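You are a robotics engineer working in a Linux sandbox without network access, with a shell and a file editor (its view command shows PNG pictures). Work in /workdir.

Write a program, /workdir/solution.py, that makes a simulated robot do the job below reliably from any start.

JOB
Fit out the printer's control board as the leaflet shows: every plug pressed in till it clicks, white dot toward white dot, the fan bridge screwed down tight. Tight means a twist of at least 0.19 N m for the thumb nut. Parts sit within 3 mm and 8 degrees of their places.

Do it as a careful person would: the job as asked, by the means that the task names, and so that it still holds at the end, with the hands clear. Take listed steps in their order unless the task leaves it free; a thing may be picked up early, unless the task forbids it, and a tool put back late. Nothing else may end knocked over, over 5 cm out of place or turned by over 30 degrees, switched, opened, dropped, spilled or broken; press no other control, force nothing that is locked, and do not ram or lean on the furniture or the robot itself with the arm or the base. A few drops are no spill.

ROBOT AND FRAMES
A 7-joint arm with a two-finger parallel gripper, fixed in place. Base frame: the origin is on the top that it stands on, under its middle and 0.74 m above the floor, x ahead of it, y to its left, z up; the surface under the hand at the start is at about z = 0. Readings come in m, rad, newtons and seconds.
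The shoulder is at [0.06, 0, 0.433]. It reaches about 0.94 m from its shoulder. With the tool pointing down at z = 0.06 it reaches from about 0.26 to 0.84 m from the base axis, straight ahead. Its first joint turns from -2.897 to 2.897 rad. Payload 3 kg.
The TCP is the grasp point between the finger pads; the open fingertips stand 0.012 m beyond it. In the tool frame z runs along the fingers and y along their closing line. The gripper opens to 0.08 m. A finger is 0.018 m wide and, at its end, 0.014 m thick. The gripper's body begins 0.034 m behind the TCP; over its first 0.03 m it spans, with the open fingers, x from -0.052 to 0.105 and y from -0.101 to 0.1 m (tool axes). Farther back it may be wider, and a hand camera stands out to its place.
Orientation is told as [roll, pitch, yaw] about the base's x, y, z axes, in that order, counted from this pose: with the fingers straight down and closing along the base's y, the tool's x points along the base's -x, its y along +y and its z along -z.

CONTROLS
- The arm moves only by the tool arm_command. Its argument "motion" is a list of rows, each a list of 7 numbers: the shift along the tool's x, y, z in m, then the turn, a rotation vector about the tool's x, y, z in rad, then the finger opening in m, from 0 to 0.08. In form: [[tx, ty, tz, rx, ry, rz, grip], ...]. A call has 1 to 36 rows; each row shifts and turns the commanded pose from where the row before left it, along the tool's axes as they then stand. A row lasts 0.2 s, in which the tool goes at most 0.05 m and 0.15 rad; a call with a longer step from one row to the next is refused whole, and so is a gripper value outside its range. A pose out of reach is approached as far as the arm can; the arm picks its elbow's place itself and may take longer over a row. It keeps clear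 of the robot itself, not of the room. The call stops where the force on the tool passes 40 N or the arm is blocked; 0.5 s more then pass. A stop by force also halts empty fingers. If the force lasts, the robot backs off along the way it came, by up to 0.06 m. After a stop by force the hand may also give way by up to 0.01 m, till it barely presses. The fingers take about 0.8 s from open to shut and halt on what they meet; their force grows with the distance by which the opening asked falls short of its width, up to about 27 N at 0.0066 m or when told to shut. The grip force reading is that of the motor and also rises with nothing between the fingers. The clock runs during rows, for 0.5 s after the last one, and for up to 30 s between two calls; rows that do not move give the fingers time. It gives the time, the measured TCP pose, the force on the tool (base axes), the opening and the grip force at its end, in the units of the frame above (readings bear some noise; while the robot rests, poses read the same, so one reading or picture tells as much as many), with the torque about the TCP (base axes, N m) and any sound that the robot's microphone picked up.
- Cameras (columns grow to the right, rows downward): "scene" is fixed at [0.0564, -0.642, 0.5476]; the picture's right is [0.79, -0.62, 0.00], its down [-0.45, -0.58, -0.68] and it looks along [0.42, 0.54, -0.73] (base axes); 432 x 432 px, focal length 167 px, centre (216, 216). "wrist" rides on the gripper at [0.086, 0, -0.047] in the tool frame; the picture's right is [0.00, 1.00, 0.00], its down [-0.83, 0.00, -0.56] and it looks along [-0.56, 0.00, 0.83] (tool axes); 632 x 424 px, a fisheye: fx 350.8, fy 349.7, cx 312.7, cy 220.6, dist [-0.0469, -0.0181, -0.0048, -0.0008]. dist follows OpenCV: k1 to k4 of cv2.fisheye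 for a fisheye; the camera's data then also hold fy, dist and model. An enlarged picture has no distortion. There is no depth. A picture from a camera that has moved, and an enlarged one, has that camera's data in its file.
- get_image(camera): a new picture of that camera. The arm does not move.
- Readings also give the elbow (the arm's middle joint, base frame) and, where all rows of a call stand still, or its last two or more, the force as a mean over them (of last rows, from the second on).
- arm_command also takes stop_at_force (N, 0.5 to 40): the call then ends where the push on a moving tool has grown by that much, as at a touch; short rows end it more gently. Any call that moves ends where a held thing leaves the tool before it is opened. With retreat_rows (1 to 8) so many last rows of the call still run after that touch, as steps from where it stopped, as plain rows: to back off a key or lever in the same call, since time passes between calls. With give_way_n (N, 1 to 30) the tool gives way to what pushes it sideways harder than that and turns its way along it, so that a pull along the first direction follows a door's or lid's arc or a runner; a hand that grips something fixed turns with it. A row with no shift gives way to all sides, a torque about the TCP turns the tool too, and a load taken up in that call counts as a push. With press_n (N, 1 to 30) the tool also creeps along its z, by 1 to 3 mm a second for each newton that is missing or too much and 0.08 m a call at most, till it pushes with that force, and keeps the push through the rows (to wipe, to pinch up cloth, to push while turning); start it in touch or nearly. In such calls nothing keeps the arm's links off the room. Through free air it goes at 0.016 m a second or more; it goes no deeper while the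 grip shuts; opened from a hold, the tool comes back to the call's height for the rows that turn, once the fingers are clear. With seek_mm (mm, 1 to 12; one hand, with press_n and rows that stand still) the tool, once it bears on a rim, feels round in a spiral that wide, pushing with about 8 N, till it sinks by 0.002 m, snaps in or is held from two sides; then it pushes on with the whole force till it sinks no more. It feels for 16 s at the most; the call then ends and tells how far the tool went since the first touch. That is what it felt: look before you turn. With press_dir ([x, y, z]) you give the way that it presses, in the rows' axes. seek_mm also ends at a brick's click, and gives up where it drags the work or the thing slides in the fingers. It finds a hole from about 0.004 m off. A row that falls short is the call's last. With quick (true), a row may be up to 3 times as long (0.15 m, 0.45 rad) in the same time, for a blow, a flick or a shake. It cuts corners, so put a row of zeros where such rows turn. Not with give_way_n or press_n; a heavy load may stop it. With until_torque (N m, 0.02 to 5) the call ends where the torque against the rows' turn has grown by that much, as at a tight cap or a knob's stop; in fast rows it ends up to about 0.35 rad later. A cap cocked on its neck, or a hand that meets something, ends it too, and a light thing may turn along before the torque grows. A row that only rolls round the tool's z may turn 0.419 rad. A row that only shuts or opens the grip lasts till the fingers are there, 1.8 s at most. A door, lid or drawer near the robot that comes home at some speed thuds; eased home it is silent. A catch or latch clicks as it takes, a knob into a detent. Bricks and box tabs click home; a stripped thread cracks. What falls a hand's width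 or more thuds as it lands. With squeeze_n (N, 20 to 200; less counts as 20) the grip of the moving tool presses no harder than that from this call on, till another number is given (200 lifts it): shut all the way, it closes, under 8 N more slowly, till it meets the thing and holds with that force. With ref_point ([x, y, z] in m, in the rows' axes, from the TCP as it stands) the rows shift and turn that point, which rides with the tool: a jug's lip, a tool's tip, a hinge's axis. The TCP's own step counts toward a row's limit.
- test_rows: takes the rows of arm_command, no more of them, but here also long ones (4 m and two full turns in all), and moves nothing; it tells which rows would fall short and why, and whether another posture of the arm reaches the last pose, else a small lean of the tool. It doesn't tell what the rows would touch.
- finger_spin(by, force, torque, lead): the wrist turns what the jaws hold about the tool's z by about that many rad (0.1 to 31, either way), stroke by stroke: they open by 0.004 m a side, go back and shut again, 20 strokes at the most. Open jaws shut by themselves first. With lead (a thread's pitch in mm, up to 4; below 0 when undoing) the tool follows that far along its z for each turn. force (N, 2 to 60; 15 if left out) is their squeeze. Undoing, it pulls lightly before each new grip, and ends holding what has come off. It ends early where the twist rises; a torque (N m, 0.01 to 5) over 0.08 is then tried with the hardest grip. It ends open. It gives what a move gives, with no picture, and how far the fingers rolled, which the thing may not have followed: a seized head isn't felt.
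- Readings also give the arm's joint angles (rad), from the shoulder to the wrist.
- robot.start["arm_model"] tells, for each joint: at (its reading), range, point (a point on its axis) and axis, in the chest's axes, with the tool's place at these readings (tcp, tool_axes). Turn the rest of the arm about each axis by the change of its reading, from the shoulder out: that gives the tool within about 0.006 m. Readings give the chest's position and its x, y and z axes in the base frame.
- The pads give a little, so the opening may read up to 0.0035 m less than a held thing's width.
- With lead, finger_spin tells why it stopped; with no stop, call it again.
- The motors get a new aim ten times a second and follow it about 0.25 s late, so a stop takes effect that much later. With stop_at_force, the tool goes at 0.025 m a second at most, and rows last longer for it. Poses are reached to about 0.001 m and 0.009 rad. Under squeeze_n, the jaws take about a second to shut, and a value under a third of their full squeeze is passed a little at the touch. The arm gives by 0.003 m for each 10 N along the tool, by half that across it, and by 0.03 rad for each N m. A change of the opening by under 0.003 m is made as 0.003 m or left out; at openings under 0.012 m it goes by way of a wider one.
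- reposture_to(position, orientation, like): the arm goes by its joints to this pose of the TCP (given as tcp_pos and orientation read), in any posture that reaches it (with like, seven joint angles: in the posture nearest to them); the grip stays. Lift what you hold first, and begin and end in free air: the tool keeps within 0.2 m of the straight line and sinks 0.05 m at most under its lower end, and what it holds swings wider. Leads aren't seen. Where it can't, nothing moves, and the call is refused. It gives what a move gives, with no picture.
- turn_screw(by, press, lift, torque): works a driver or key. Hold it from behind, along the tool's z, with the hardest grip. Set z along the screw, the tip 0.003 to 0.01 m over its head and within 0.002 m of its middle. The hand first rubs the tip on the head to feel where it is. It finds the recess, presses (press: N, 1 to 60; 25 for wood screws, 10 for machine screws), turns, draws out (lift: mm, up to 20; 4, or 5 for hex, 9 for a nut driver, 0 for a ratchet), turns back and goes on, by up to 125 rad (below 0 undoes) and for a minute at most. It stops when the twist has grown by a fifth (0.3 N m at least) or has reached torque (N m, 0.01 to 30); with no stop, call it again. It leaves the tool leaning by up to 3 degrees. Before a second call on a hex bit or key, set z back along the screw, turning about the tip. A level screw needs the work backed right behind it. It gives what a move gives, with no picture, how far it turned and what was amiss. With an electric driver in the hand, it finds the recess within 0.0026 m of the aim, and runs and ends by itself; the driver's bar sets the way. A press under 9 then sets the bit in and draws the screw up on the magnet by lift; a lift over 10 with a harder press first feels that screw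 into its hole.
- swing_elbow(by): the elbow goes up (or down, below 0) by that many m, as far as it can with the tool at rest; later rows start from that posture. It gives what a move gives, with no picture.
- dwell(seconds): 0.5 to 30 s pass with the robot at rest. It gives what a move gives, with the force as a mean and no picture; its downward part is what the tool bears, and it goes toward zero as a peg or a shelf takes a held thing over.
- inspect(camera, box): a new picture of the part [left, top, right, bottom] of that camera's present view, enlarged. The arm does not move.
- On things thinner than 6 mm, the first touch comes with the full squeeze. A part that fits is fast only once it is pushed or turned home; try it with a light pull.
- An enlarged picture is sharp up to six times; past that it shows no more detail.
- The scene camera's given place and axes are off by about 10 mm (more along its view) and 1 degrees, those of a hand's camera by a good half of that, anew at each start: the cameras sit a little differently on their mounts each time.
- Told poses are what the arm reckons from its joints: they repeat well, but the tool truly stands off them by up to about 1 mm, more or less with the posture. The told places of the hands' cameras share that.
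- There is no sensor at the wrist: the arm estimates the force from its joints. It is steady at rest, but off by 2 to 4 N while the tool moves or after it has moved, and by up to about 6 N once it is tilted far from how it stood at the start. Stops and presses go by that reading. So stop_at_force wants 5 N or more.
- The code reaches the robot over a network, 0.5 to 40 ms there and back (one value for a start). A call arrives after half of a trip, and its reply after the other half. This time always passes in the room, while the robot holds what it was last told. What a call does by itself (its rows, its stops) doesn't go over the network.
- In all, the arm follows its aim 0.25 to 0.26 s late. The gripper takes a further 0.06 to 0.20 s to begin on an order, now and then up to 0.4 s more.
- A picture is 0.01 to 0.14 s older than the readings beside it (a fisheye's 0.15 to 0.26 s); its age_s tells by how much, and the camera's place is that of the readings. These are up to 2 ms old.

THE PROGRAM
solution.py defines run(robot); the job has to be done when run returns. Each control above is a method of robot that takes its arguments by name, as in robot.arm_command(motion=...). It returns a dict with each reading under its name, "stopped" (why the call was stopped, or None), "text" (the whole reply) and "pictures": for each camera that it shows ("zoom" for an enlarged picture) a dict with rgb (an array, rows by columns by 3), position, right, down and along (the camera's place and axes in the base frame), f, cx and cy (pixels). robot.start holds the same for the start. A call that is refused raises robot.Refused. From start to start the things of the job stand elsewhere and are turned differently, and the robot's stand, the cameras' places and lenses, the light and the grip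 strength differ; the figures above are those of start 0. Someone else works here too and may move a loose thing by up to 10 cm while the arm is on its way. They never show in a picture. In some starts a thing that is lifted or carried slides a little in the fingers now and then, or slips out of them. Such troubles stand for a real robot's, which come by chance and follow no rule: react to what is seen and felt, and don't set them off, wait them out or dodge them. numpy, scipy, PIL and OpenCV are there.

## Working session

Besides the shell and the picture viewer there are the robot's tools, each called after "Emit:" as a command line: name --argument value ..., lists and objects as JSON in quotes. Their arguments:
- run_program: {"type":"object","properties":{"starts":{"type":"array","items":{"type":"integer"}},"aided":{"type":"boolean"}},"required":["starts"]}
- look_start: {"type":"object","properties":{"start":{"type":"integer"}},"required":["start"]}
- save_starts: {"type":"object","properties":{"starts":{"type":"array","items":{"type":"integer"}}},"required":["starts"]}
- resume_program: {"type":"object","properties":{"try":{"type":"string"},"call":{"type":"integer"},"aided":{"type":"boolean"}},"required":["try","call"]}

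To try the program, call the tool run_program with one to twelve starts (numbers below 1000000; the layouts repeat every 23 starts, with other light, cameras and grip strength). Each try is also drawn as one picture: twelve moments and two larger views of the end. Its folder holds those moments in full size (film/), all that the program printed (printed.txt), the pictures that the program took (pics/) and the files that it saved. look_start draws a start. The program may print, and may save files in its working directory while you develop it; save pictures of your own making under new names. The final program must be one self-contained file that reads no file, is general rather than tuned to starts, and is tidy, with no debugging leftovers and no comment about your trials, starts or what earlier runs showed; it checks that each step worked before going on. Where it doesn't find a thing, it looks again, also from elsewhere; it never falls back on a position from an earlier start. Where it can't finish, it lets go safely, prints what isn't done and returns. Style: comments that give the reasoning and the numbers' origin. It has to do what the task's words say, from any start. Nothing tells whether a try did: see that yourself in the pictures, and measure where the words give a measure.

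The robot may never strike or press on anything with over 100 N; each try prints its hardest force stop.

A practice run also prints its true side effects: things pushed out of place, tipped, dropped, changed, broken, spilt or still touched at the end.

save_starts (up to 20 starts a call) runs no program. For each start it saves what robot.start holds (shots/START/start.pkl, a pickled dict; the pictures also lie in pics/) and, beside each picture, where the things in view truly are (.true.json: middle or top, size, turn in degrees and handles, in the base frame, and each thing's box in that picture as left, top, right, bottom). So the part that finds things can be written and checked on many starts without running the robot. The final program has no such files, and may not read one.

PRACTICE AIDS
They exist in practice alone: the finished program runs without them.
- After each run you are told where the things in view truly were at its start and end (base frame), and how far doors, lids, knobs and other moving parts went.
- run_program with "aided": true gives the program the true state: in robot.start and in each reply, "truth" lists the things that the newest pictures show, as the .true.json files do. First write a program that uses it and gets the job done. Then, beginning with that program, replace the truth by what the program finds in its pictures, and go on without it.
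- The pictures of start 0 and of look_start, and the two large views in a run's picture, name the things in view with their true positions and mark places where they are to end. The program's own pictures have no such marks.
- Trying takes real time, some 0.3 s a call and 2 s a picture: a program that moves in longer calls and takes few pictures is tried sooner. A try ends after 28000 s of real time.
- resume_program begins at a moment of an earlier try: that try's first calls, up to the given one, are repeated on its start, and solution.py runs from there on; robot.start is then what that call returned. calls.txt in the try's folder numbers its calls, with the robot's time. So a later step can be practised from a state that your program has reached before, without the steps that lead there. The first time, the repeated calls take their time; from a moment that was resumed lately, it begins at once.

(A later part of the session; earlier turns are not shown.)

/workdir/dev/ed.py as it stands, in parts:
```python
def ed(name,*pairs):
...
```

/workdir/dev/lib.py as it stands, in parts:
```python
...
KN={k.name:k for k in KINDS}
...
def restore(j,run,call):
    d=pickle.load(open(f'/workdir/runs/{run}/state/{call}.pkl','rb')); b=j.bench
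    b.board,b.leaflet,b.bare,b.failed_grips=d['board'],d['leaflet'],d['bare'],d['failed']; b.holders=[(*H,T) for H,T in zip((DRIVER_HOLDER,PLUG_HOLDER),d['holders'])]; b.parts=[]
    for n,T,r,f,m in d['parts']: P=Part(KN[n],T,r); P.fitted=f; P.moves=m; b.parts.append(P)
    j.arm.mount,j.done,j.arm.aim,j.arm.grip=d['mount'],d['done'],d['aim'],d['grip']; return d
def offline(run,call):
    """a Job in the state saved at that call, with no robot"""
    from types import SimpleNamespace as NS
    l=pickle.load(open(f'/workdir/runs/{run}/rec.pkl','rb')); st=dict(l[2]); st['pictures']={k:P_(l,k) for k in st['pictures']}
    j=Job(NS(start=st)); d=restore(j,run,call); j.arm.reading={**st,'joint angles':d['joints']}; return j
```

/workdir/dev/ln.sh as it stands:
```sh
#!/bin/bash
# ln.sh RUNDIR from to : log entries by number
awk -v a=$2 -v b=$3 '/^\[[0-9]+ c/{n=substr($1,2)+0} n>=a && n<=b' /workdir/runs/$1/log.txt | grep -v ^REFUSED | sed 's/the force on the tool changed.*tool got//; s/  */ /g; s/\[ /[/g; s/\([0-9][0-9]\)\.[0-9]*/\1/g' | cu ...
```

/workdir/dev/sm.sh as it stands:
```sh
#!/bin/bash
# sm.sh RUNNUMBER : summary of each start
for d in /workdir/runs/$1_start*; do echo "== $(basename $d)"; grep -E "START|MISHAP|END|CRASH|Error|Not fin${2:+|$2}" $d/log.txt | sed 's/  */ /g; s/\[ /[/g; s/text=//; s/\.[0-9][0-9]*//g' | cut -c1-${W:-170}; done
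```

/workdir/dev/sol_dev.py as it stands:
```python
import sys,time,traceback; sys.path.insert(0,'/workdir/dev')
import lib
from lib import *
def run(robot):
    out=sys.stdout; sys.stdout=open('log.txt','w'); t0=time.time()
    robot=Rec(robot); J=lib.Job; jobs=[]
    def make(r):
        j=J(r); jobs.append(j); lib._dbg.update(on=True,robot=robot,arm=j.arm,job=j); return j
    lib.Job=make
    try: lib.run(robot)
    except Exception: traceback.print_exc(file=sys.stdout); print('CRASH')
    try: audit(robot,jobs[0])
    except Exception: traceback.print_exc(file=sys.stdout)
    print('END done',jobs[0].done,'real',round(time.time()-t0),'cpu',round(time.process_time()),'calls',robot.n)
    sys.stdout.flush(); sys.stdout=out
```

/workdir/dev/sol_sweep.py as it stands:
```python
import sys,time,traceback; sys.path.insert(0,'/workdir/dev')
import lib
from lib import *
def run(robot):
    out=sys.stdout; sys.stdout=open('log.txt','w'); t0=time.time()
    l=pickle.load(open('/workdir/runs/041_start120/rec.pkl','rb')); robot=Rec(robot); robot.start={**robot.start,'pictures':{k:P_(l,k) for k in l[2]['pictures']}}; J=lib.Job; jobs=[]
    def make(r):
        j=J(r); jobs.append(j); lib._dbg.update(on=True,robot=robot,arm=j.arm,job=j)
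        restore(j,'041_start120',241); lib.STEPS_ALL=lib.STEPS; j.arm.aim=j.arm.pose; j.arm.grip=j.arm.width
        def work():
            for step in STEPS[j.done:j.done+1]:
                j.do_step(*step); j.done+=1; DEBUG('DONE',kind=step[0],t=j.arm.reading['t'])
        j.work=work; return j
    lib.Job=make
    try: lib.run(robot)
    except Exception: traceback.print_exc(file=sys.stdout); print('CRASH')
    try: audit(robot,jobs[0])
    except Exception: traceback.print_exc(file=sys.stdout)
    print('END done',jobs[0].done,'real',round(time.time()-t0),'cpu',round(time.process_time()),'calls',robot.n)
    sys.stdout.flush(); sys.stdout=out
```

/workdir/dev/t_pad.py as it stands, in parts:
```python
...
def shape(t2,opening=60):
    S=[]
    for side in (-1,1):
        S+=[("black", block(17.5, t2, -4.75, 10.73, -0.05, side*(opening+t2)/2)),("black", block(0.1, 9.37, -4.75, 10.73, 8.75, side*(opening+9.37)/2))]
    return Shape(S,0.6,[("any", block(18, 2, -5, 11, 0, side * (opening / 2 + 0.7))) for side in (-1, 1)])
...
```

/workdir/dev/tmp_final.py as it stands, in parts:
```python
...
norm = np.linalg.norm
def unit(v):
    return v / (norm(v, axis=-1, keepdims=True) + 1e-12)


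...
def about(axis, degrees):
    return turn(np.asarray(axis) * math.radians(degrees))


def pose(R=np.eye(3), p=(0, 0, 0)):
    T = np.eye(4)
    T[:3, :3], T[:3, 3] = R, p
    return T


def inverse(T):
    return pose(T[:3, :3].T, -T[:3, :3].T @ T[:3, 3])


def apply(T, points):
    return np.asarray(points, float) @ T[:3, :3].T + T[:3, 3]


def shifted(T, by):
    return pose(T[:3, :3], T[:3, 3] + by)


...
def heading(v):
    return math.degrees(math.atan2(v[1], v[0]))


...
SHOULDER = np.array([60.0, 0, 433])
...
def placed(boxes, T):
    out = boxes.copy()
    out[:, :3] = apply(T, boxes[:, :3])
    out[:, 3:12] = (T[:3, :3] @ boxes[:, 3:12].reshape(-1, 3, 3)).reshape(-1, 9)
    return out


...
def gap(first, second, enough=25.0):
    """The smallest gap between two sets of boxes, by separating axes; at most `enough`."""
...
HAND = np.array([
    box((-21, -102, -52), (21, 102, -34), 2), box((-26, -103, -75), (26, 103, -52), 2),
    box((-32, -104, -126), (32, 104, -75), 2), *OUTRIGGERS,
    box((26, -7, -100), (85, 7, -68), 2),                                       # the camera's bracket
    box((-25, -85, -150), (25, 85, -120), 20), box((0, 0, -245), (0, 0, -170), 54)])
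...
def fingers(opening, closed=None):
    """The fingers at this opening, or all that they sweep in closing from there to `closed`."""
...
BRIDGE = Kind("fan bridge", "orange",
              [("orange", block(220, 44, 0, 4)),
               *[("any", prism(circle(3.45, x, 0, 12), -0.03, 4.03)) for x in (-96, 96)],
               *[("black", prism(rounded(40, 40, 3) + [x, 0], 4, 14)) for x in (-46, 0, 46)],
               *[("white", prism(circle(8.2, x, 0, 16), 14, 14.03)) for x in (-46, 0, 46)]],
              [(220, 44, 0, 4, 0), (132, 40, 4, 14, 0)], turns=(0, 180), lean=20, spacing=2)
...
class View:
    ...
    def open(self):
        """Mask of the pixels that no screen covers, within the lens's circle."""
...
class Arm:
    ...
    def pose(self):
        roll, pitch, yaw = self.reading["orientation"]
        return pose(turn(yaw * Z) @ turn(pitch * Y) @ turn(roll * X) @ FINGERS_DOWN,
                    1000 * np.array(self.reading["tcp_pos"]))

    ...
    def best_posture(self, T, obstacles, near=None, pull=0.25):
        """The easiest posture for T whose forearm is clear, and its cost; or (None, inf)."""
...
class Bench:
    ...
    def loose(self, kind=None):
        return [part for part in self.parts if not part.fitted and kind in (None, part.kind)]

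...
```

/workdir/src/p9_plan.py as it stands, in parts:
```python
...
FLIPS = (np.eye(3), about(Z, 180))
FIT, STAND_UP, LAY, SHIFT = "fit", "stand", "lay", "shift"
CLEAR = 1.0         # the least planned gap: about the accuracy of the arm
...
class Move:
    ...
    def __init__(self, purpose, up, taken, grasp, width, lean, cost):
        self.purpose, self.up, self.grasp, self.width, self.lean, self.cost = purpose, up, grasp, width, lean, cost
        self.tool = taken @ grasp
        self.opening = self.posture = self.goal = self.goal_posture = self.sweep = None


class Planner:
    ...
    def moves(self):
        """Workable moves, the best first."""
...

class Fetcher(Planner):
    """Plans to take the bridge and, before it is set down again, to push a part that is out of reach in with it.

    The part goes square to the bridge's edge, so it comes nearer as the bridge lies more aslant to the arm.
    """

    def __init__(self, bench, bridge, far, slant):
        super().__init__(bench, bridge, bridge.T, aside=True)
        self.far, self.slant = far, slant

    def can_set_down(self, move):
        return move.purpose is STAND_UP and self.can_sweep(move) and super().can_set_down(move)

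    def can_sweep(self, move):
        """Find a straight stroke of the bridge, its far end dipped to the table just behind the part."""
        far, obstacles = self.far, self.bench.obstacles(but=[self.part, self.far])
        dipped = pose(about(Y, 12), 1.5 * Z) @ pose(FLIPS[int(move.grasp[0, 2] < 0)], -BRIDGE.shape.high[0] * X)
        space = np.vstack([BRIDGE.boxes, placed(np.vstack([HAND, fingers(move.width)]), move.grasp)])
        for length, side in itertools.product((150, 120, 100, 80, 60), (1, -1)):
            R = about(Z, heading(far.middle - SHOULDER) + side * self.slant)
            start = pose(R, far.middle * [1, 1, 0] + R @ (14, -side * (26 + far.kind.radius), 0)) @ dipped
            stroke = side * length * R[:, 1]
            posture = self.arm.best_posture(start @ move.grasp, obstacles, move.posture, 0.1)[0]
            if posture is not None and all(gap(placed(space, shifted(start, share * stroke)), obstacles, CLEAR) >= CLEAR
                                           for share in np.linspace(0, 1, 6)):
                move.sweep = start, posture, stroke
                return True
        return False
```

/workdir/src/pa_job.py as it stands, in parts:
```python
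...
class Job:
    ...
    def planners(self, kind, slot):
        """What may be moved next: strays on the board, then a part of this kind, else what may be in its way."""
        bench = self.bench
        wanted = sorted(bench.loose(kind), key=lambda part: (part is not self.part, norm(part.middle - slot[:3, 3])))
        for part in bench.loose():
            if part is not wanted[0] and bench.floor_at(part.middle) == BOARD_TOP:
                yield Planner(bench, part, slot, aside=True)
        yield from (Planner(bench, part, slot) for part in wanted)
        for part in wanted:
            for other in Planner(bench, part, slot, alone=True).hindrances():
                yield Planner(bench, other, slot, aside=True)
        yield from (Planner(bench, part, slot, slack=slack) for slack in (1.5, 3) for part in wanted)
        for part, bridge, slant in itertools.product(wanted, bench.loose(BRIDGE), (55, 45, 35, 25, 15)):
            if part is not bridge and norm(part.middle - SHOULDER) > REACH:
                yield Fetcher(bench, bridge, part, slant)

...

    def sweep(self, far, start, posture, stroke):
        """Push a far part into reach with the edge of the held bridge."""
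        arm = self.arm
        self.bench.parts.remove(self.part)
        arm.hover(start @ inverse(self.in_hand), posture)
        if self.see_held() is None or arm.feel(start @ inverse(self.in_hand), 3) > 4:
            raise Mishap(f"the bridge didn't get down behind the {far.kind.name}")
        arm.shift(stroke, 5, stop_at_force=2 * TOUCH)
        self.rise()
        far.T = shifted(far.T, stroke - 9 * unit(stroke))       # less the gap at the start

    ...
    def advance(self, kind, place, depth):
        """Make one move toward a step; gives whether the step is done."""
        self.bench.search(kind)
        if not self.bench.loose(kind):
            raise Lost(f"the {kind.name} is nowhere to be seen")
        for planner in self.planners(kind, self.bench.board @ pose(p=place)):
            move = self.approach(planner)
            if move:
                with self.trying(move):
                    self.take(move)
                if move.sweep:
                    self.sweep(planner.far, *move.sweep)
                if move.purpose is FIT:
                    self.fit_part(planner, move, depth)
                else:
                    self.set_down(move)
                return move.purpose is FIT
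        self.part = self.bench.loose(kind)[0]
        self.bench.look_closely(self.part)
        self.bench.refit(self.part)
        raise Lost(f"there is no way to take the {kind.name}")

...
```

```bash
cd /workdir/dev; grep -n "BRIDGE" -B1 -A5 ../src/p4_things.py | head -40; grep -n "^def box" -A12 ../src/p3_coll.py; grep -n "class Kind" -A26 ../src/p4_things.py; grep -n "fan bridge" -A3 ../runs/041_start120/log.txt | grep -E "grip|enter" | cut -c1-160
```

```text
81-           fillers=[("yellow", prism(circle(7), 0, 5))])
82:BRIDGE = Kind("fan bridge", "orange",
83-              [("orange", block(220, 44, 0, 4)),
84-               *[("any", prism(circle(3.45, x, 0, 12), -0.03, 4.03)) for x in (-96, 96)],
85-               *[("black", prism(rounded(40, 40, 3) + [x, 0], 4, 14)) for x in (-46, 0, 46)],
86-               *[("white", prism(circle(8.2, x, 0, 16), 14, 14.03)) for x in (-46, 0, 46)]],
87-              [(220, 44, 0, 4, 0), (132, 40, 4, 14, 0)], turns=(0, 180), lean=20, spacing=2)
88:KINDS = (BLUE, GOLD, GREEN, RED, YELLOW, RELAY, RADIO, STICK, SPACER, BRIDGE, NUT)
89-
90-# The board's frame: the middle of the circuit board's top, x along it, y toward the leaflet.
91-BOARD_TOP = 9.8
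92-POSTS = ((-96, 35), (96, 35))
93-POST_TOP = 45.4
--
99-    (RADIO, 68, -40, 6.6, 19.6, 7.4), (STICK, 94, -40, 5, 12.5, 10.5)]
100:BRIDGE_SEAT = SEAT + SPACER.height
101:NUT_SEAT = BRIDGE_SEAT + 4
102-
103-# The leaflet's steps: a part, its place on the board, and how deep it goes in or on. A nut's
104-# place is on the tip of its thread.
105-STEPS = [*[(kind, (x, y, SEAT), h - SEAT) for kind, x, y, _, _, h in SOCKETS],
106-         *[(SPACER, (x, y, SEAT), POST_TOP - SEAT) for x, y in POSTS],
107:         (BRIDGE, (0, 35, BRIDGE_SEAT), POST_TOP - BRIDGE_SEAT),
108-         *[(NUT, (x, y, POST_TOP - 0.5), 0.5) for x, y in POSTS]]
109-
110-
111-def board_model():
112-    solids = [("pcb", block(220, 140, -1.6, 0))]
6:def box(low, high, padding=0.0, T=np.eye(4)):
7-    low, high = np.array(low, float), np.array(high, float)
8-    return np.r_[apply(T, (low + high) / 2), T[:3, :3].ravel(), abs(high - low) / 2, padding]
9-
10-
11-def placed(boxes, T):
12-    out = boxes.copy()
13-    out[:, :3] = apply(T, boxes[:, :3])
14-    out[:, 3:12] = (T[:3, :3] @ boxes[:, 3:12].reshape(-1, 3, 3)).reshape(-1, 9)
15-    return out
16-
17-
18-def lowest(boxes, up):
6:class Kind:
7-    """A kind of part.
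8-
9-    `main` is its chief colour and `blocks` (w, d, z0, z1, y) are its bulk. `turns` are the turns
10-    about z that leave it the same. `lean` is how far from upright it may be let go on the table
11-    and still settle upright: about half its tipping angle, and 0 if it can't stand. `mark` is the
12-    pose of its white dot. `cube` tells that its body looks much the same from all sides.
13-    """
14-
15-    def __init__(self, name, main, solids, blocks, turns=(0,), lean=0, mark=None, fillers=(), spacing=1.0, cube=False):
16-        self.name, self.main, self.blocks, self.turns, self.lean = name, main, blocks, turns, lean
17-        self.mark = mark
18-        self.shape = Shape(solids + ([] if mark is None else [dot(mark)]), spacing, fillers)
19-        self.boxes = np.array([box((-w / 2, y - d / 2, z0), (w / 2, y + d / 2, z1)) for w, d, z0, z1, y in blocks])
20-        self.height = self.shape.high[2]
21-        self.radius = norm(self.shape.high - self.shape.low) / 2
22-        self.round = len(turns) > 2
23-        # Other poses, in its own frame, that only small things tell from the true one.
24-        centre = np.mean(blocks[-1][2:4]) * Z
25-        tips = [np.eye(3), about(Y, 180)] + [about(axis, a) for axis in (X, Y) for a in (-90, 90) if cube]
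26-        spins = [about(Z, a) for a in range(0, 360, 90 if cube else 180) if a not in turns[1:]]
27-        self.lookalikes = [pose(A @ B, centre - A @ B @ centre) for A in tips for B in spins][1:]
28-
29-
30-def keyed_foot(w, d, height, key):
31-    side = outline(w, d, key=key)
32-    return stack((outline(w - 1.6, d - 1.6, key=key - 0.5), 0), (side, 0.8), (side, height))
459-[458 c787] grip  off=[ 0.13 -0.27 -0.15] width=39.2 want=40.0 force=[-2.7  1.1  3.2] ff=29.1
468-[467 c803] grip  off=[-0.41 -0.51 -0.45] width=39.2 want=40.0 force=[-1.1  0.5  0.3] ff=28.6
476-[475 c817] grip  off=[ 0.32 -0.58 -0.16] width=39.2 want=40.0 force=[-2.4 -0.8  3.3] ff=28.9
487-[486 c828] enter  left=-0.99 off=[-0.07  0.04 -0.99] force=[-1.7  0.9  3.1] heard=
```

```bash
cd /workdir/dev; cp ../src/p9_plan.py /tmp/p9_sweep.py; cp ../src/pa_job.py /tmp/pa_sweep.py; python - <<'E'
from ed import ed
s=open('../src/p9_plan.py').read()
s=s[:s.index('class Fetcher')]+'''class Fetcher(Planner):
    """Plans to take the bridge and, before it is set down again, to rake in a part that is out of reach with it."""

    def __init__(self, bench, bridge, far, dip):
        super().__init__(bench, bridge, bridge.T, aside=True)
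        self.far, self.dip = far, dip

    def square_grips(self):
        """Grips by an outer fan, which leave most of the bridge standing out."""
        for T, R, places, widths, costs in super().square_grips():
            yield T, R, places - math.copysign(46, R[0, 2]) * X, widths, costs

    def can_set_down(self, move):
        return move.purpose is STAND_UP and self.can_rake(move) and super().can_set_down(move)

    def can_rake(self, move):
        """Find a stroke toward the arm, with the bridge sloping over the part down to the table behind it."""
        far, obstacles = self.far, self.bench.obstacles(but=[self.part, self.far])
        dipped = pose(about(Y, self.dip), 2 * Z) @ pose(FLIPS[int(move.grasp[0, 2] < 0)], -BRIDGE.shape.high[0] * X)
        space = np.vstack([BRIDGE.boxes, placed(np.vstack([HAND, fingers(move.width)]), move.grasp)])
        for length, a in itertools.product((130, 100, 70), (0, 12, -12, 24, -24)):
            ground = pose(about(Z, heading(far.middle - SHOULDER) + a), far.middle * [1, 1, 0])
            out, _, up = apply(inverse(ground) @ far.T, far.kind.shape.corners).T
            start = ground @ pose(p=(out + up / math.tan(math.radians(self.dip))).max() * X) @ dipped
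            stroke = -length * ground[:3, 0]
            posture = self.arm.best_posture(start @ move.grasp, obstacles, move.posture, 0.1)[0]
            if posture is not None and all(gap(placed(space, shifted(start, share * stroke)), obstacles, CLEAR) >= CLEAR
                                           for share in np.linspace(0, 1, 8)):
                move.rake = start, posture, stroke
                return True
        return False
'''
s=s.replace('self.sweep = None','self.rake = None')
open('../src/p9_plan.py','w').write(s)
ed('pa','''bridge, slant in itertools.product(wanted, bench.loose(BRIDGE), (55, 45, 35, 25, 15)):''','''bridge, dip in itertools.product(wanted, bench.loose(BRIDGE), (40, 35, 30, 25, 20, 15)):''',
'Fetcher(bench, bridge, part, slant)','Fetcher(bench, bridge, part, dip)',
'''    def sweep(self, far, start, posture, stroke):
        """Push a far part into reach with the edge of the held bridge."""''','''    def rake(self, far, start, posture, stroke):
        """Draw a far part into reach with the held bridge."""''',
'''        far.T = shifted(far.T, stroke - 9 * unit(stroke))       # less the gap at the start''','''        far.T = shifted(far.T, stroke - 5 * unit(stroke))       # less the gap at the start''',
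'''                if move.sweep:
                    self.sweep(planner.far, *move.sweep)''','''                if move.rake:
                    self.rake(planner.far, *move.rake)''')
E
cat > t_sw.py <<'E'
from lib import *
import lib,time
for run,c in (('042_start120',11),('043_start120',59),('044_start120',55)):
  j=offline('041_start120',241); d=restore(j,run,c); j.arm.reading['joint angles']=d['joints']
  b=j.bench; far=b.loose(KN['blue driver'])[0]; br=b.loose(BRIDGE)[0]
  for s in (40,35,30,25,20,15):
    F=Fetcher(b,br,far,s)
    t=time.time()
    for m in itertools.islice(F.moves(),1): print(run,s,'MOVE',m.purpose,round(m.cost,1),m.grasp[:3,2].round(2),m.grasp[:3,3].round(),m.rake[2].round(),norm((far.middle+m.rake[2]-5*unit(m.rake[2])-SHOULDER)[:2]).round())
E
python t_sw.py
```

```text
042_start120 40 MOVE stand 6.7 [-0.71  0.   -0.71] [60.  0. 21.] [-119.  -52.   -0.] 768.0
042_start120 35 MOVE stand 6.6 [-0.63  0.   -0.78] [60.  0. 22.] [-119.  -52.   -0.] 768.0
042_start120 30 MOVE stand 6.4 [-0.54  0.   -0.84] [55.  0. 21.] [-119.  -52.   -0.] 768.0
042_start120 25 MOVE stand 6.4 [-0.5   0.   -0.87] [58.  0. 21.] [-119.  -52.   -0.] 768.0
042_start120 20 MOVE stand 6.3 [-0.45  0.   -0.89] [53.  0. 21.] [-119.  -52.   -0.] 768.0
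042_start120 15 MOVE stand 6.3 [-0.45  0.   -0.89] [53.  0. 21.] [-127.  -26.   -0.] 771.0
```

```bash
cd /workdir; cp dev/sol_sweep.py solution.py
```

```text
(no output)
```

Emit:
resume_program --try "040_start120" --call 242 --aided true

```text
start 120: the program ran to its end; ended at 537 s after 105 calls; force stops 0; side effects: none; picture: runs/045_start120/film.png
truly, at the start (base frame, m): fan bridge middle [0.472, 0.305, 0.007], turned -135.0 degrees; white spacer middle [0.531, 0.483, 0.017], turned -27.0 degrees; white spacer middle [0.249, 0.09, 0.017], turned -50.0 degrees; blue motor driver middle [0.633, 0.537, 0.008], turned -23.0 degrees; blue motor driver middle [0.476, 0.421, 0.008], turned 92.0 degrees; blue motor driver middle [0.786, 0.328, 0.008], turned -75.0 degrees; blue motor driver middle [0.554, 0.338, 0.009], turned 142.0 degrees; gold motor driver middle [0.579, 0.419, 0.008], turned -45.0 degrees; green terminal plug middle [0.335, -0.127, 0.008], turned -16.0 degrees; green terminal plug middle [0.457, -0.037, 0.008], turned 168.0 degrees; green terminal plug middle [0.233, -0.072, 0.008], turned -171.0 degrees; red fuse middle [0.349, 0.274, 0.003], turned 80.0 degrees; yellow fuse middle [0.402, 0.17, 0.003], turned 146.0 degrees; orange relay middle [0.359, 0.339, 0.009], turned 145.0 degrees; wireless module middle [0.336, -0.025, 0.026], turned -135.0 degrees; teal firmware stick middle [0.304, 0.042, 0.027], turned -135.0 degrees
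truly, at the end (base frame, m): fan bridge middle [0.408, 0.425, 0.007], turned -80.0 degrees; white spacer middle [0.531, 0.483, 0.017], turned -27.0 degrees; white spacer middle [0.249, 0.09, 0.017], turned -50.0 degrees; blue motor driver middle [0.59, 0.187, 0.023], turned -135.0 degrees; blue motor driver middle [0.613, 0.21, 0.023], turned -135.0 degrees; blue motor driver middle [0.568, 0.165, 0.023], turned -135.0 degrees; blue motor driver middle [0.636, 0.233, 0.023], turned -135.0 degrees; gold motor driver middle [0.579, 0.419, 0.008], turned -45.0 degrees; green terminal plug middle [0.335, -0.127, 0.008], turned -16.0 degrees; green terminal plug middle [0.457, -0.037, 0.008], turned 168.0 degrees; green terminal plug middle [0.233, -0.072, 0.008], turned -171.0 degrees; red fuse middle [0.349, 0.274, 0.003], turned 80.0 degrees; yellow fuse middle [0.402, 0.17, 0.003], turned 146.0 degrees; orange relay middle [0.359, 0.339, 0.009], turned 145.0 degrees; wireless module middle [0.336, -0.025, 0.026], turned -135.0 degrees; teal firmware stick middle [0.304, 0.042, 0.027], turned -135.0 degrees
```

```bash
cd /workdir; cp dev/final_v2.py solution.py; dev/sm.sh 045; W=150 dev/ln.sh 045_start120 5 40
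```

```text
== 045_start120
END done 4 real 200 cpu 50 calls 105
[5 c9] examine blue driver [875 359 8.6] up [0.99 -0.03 -0.1 ] ratings=[1.28]
[6 c9] plan fan bridge purpose=stand* cost=6.62 lean=0 width=40 opening=56 tcp=[61 0. 21] up=[0.67 0.01 -0.74] d=[254 175]
[7 c13] refit fan bridge [471 304 5.5] up [-0. -0.01 1. ] ratings=[1.68 1.68] dot=0 change=[0.27 0.04 -0.09 -0.93 -1.28 0.13] settle=1.58
[8 c13] plan fan bridge purpose=stand* cost=6.19 lean=0 width=40 opening=56 tcp=[61 0. 21] up=[0.67 0. -0.74] d=[0.9 0.98]
[9 c16] grip off=[0.16 -0.11 -0.3 ] width=39 want=40 force=[0.4 0.5 1.6] ff=28
[10 c24] held fan bridge [830 339 143] up [0.65 -0.01 0.76] ratings=[1.59] change=[-2.14 -0.16 0.47 0.35 -0.14 0.31]
[11 c24] depth along=1.42 across=1.66
[12 c34] held fan bridge [408 424 76] up [-0.02 -0.01 1. ] ratings=[1.61] change=[1.52 0.58 -0.2 0.07 1.74 0.11]
[13 c34] depth along=-0.53 across=0.8
[14 c36] set lean=0 left=0.85 off=[-0.8 0.76 0.85] force=[-0.8 0.4 1.2]
[15 c38] plan blue driver purpose=lay cost=10 lean=0 width=22 opening=38 tcp=[8.9 -0. 11] up=[0.03 -0.1 -0.99] d=[402 93]
[16 c42] refit blue driver [774 307 8.4] up [1. -0.02 -0.1 ] ratings=[0.52 1.52] dot=0 change=[8.38 -2.43 0.02 -0.53 0.46 22] settle=-0.17
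[17 c42] plan blue driver purpose=lay cost=11 lean=0 width=22 opening=38 tcp=[11 4.24 11] up=[0.37 -0.1 -0.92] d=[9.6 28]
[18 c44] refit blue driver [773 309 9.5] up [1. 0.01 -0.1 ] ratings=[1.46 1.46] dot=0 change=[-0.79 1.43 1.3 -0.71 1.58 0.13] settle=-1.31
[19 c44] plan blue driver purpose=lay cost=11 lean=0 width=22 opening=38 tcp=[10 7.41 11] up=[0.24 -0.1 -0.97] d=[4.03 7.76]
[20 c47] grip off=[-0.28 -0.09 -0.62] width=22 want=22 force=[0. -0.1 2.4] ff=28
[21 c53] held blue driver [490 406 76] up [1. -0.02 -0. ] ratings=[1.54] change=[0.66 -0.37 -0.11 0.29 1.27 0.27]
[22 c53] depth along=-0.5 across=0.5
[23 c55] set lean=0 left=-0.05 off=[0.27 0.52 -0.05] force=[-1.5 0. 2.8]
[24 c57] plan blue driver purpose=stand cost=6.78 lean=0 width=13 opening=29 tcp=[8.4 -1. 26] up=[-0.5 0. -0.87] d=[17 98]
[25 c61] refit blue driver [492 404 7.3] up [1. 0. -0.08] ratings=[1.61 1.61] dot=1 change=[1.47 -0.81 0.04 1.5 4.43 0.13] settle=0.66
[26 c61] plan blue driver purpose=stand cost=6.91 lean=3 width=13 opening=29 tcp=[9.77 -1. 26] up=[-0.53 0. -0.85] d=[3.97 1.72]
[27 c64] grip off=[0.56 -0.22 0.89] width=13 want=13 force=[-0.5 0.7 2.5] ff=29
[28 c69] held blue driver [477 411 77] up [0.04 0.01 1. ] ratings=[1.56] change=[-2.07 -0.53 3.43 -0.41 0.53 -0.39]
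[29 c69] depth along=3.67 across=1.59
[30 c71] set lean=0 left=1.97 off=[-0.5 0.09 1.97] force=[0. 0. 2.2]
[31 c73] plan blue driver purpose=fit cost=0.74 lean=0 width=13 opening=29 tcp=[0. -1. 24] up=[0. 0. -1.] d=[18 179]
[32 c77] refit blue driver [480 409 11] up [-0.04 0. 1. ] ratings=[1.63 1.63] dot=1 change=[-0.51 0.16 -0.02 1.68 1.6 0.43] settle=0.0
[33 c77] plan blue driver purpose=fit cost=0.38 lean=0 width=13 opening=29 tcp=[0. -1. 24] up=[0. 0. -1.] d=[0.51 0.27]
[34 c80] grip off=[-0.33 0.04 0.07] width=13 want=13 force=[-1.1 -0.2 1.5] ff=29
[35 c86] held blue driver [565 162 78] up [0.01 -0. 1. ] ratings=[1.5] change=[2.15 0.32 0.58 -0.22 0.2 -0.42]
[36 c86] depth along=-1.36 across=1.73
[37 c89] held blue driver [566 164 37] up [-0.01 -0. 1. ] ratings=[1.55] change=[0.15 0.39 0.02 -0.11 -0.51 0.07]
[38 c89] depth along=-0.62 across=1.97
[39 c89] place blue driver [566 164 37] up [-0.01 -0. 1. ] score=0.71 board=[-0.18 0.17 -0.48 0.07 0.01 -0.03]
[40 c89] lineup room=25 off=[0.36 -0.02 -0.31 -0.58 0.38 0.19] lag=[0.03 -0.18 0.22 -0.22 0.07 0.14]
```

```bash
cd /workdir; python dev/build.py final; python dev/lint.py solution.py; cp solution.py dev/final_v3.py; awk 'length>120' solution.py | head; diff dev/final_v2.py solution.py
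```

```text
2405 lines
unused {'run'}
score undefined {'views', 'frame', 'tests'}
look_at unused {'camera'}
216a217
> REACH = norm(UPPER_ARM) + norm(FOREARM) + norm(WRIST_TO_TCP)
1698c1699
<         self.opening = self.posture = self.goal = self.goal_posture = None
---
>         self.opening = self.posture = self.goal = self.goal_posture = self.rake = None
1904a1906,1938
> class Fetcher(Planner):
>     """Plans to take the bridge and, before it is set down again, to rake in a part that is out of reach with it."""
> 
>     def __init__(self, bench, bridge, far, dip):
>         super().__init__(bench, bridge, bridge.T, aside=True)
>         self.far, self.dip = far, dip
> 
>     def square_grips(self):
>         """Grips by an outer fan, which leave most of the bridge standing out."""
>         for T, R, places, widths, costs in super().square_grips():
>             yield T, R, places - math.copysign(46, R[0, 2]) * X, widths, costs
> 
>     def can_set_down(self, move):
>         return move.purpose is STAND_UP and self.can_rake(move) and super().can_set_down(move)
> 
>     def can_rake(self, move):
>         """Find a stroke toward the arm, with the bridge sloping over the part down to the table behind it."""
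>         far, obstacles = self.far, self.bench.obstacles(but=[self.part, self.far])
>         dipped = pose(about(Y, self.dip), 2 * Z) @ pose(FLIPS[int(move.grasp[0, 2] < 0)], -BRIDGE.shape.high[0] * X)
>         space = np.vstack([BRIDGE.boxes, placed(np.vstack([HAND, fingers(move.width)]), move.grasp)])
>         for length, a in itertools.product((130, 100, 70), (0, 12, -12, 24, -24)):
>             ground = pose(about(Z, heading(far.middle - SHOULDER) + a), far.middle * [1, 1, 0])
>             out, _, up = apply(inverse(ground) @ far.T, far.kind.shape.corners).T
>             start = ground @ pose(p=(out + up / math.tan(math.radians(self.dip))).max() * X) @ dipped
>             stroke = -length * ground[:3, 0]
>             posture = self.arm.best_posture(start @ move.grasp, obstacles, move.posture, 0.1)[0]
>             if posture is not None and all(gap(placed(space, shifted(start, share * stroke)), obstacles, CLEAR) >= CLEAR
>                                            for share in np.linspace(0, 1, 8)):
>                 move.rake = start, posture, stroke
>                 return True
>         return False
> 
> 
1941a1976,1978
>         for part, bridge, dip in itertools.product(wanted, bench.loose(BRIDGE), (40, 35, 30, 25, 20, 15)):
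>             if part is not bridge and norm(part.middle - SHOULDER) > REACH:
>                 yield Fetcher(bench, bridge, part, dip)
2025a2063,2073
>     def rake(self, far, start, posture, stroke):
>         """Draw a far part into reach with the held bridge."""
>         arm = self.arm
>         self.bench.parts.remove(self.part)
>         arm.hover(start @ inverse(self.in_hand), posture)
>         if self.see_held() is None or arm.feel(start @ inverse(self.in_hand), 3) > 4:
>             raise Mishap(f"the bridge didn't get down behind the {far.kind.name}")
>         arm.shift(stroke, 5, stop_at_force=2 * TOUCH)
>         self.rise()
>         far.T = shifted(far.T, stroke - 5 * unit(stroke))       # less the gap at the start
> 
2304a2353,2354
>                 if move.rake:
>                     self.rake(planner.far, *move.rake)
```

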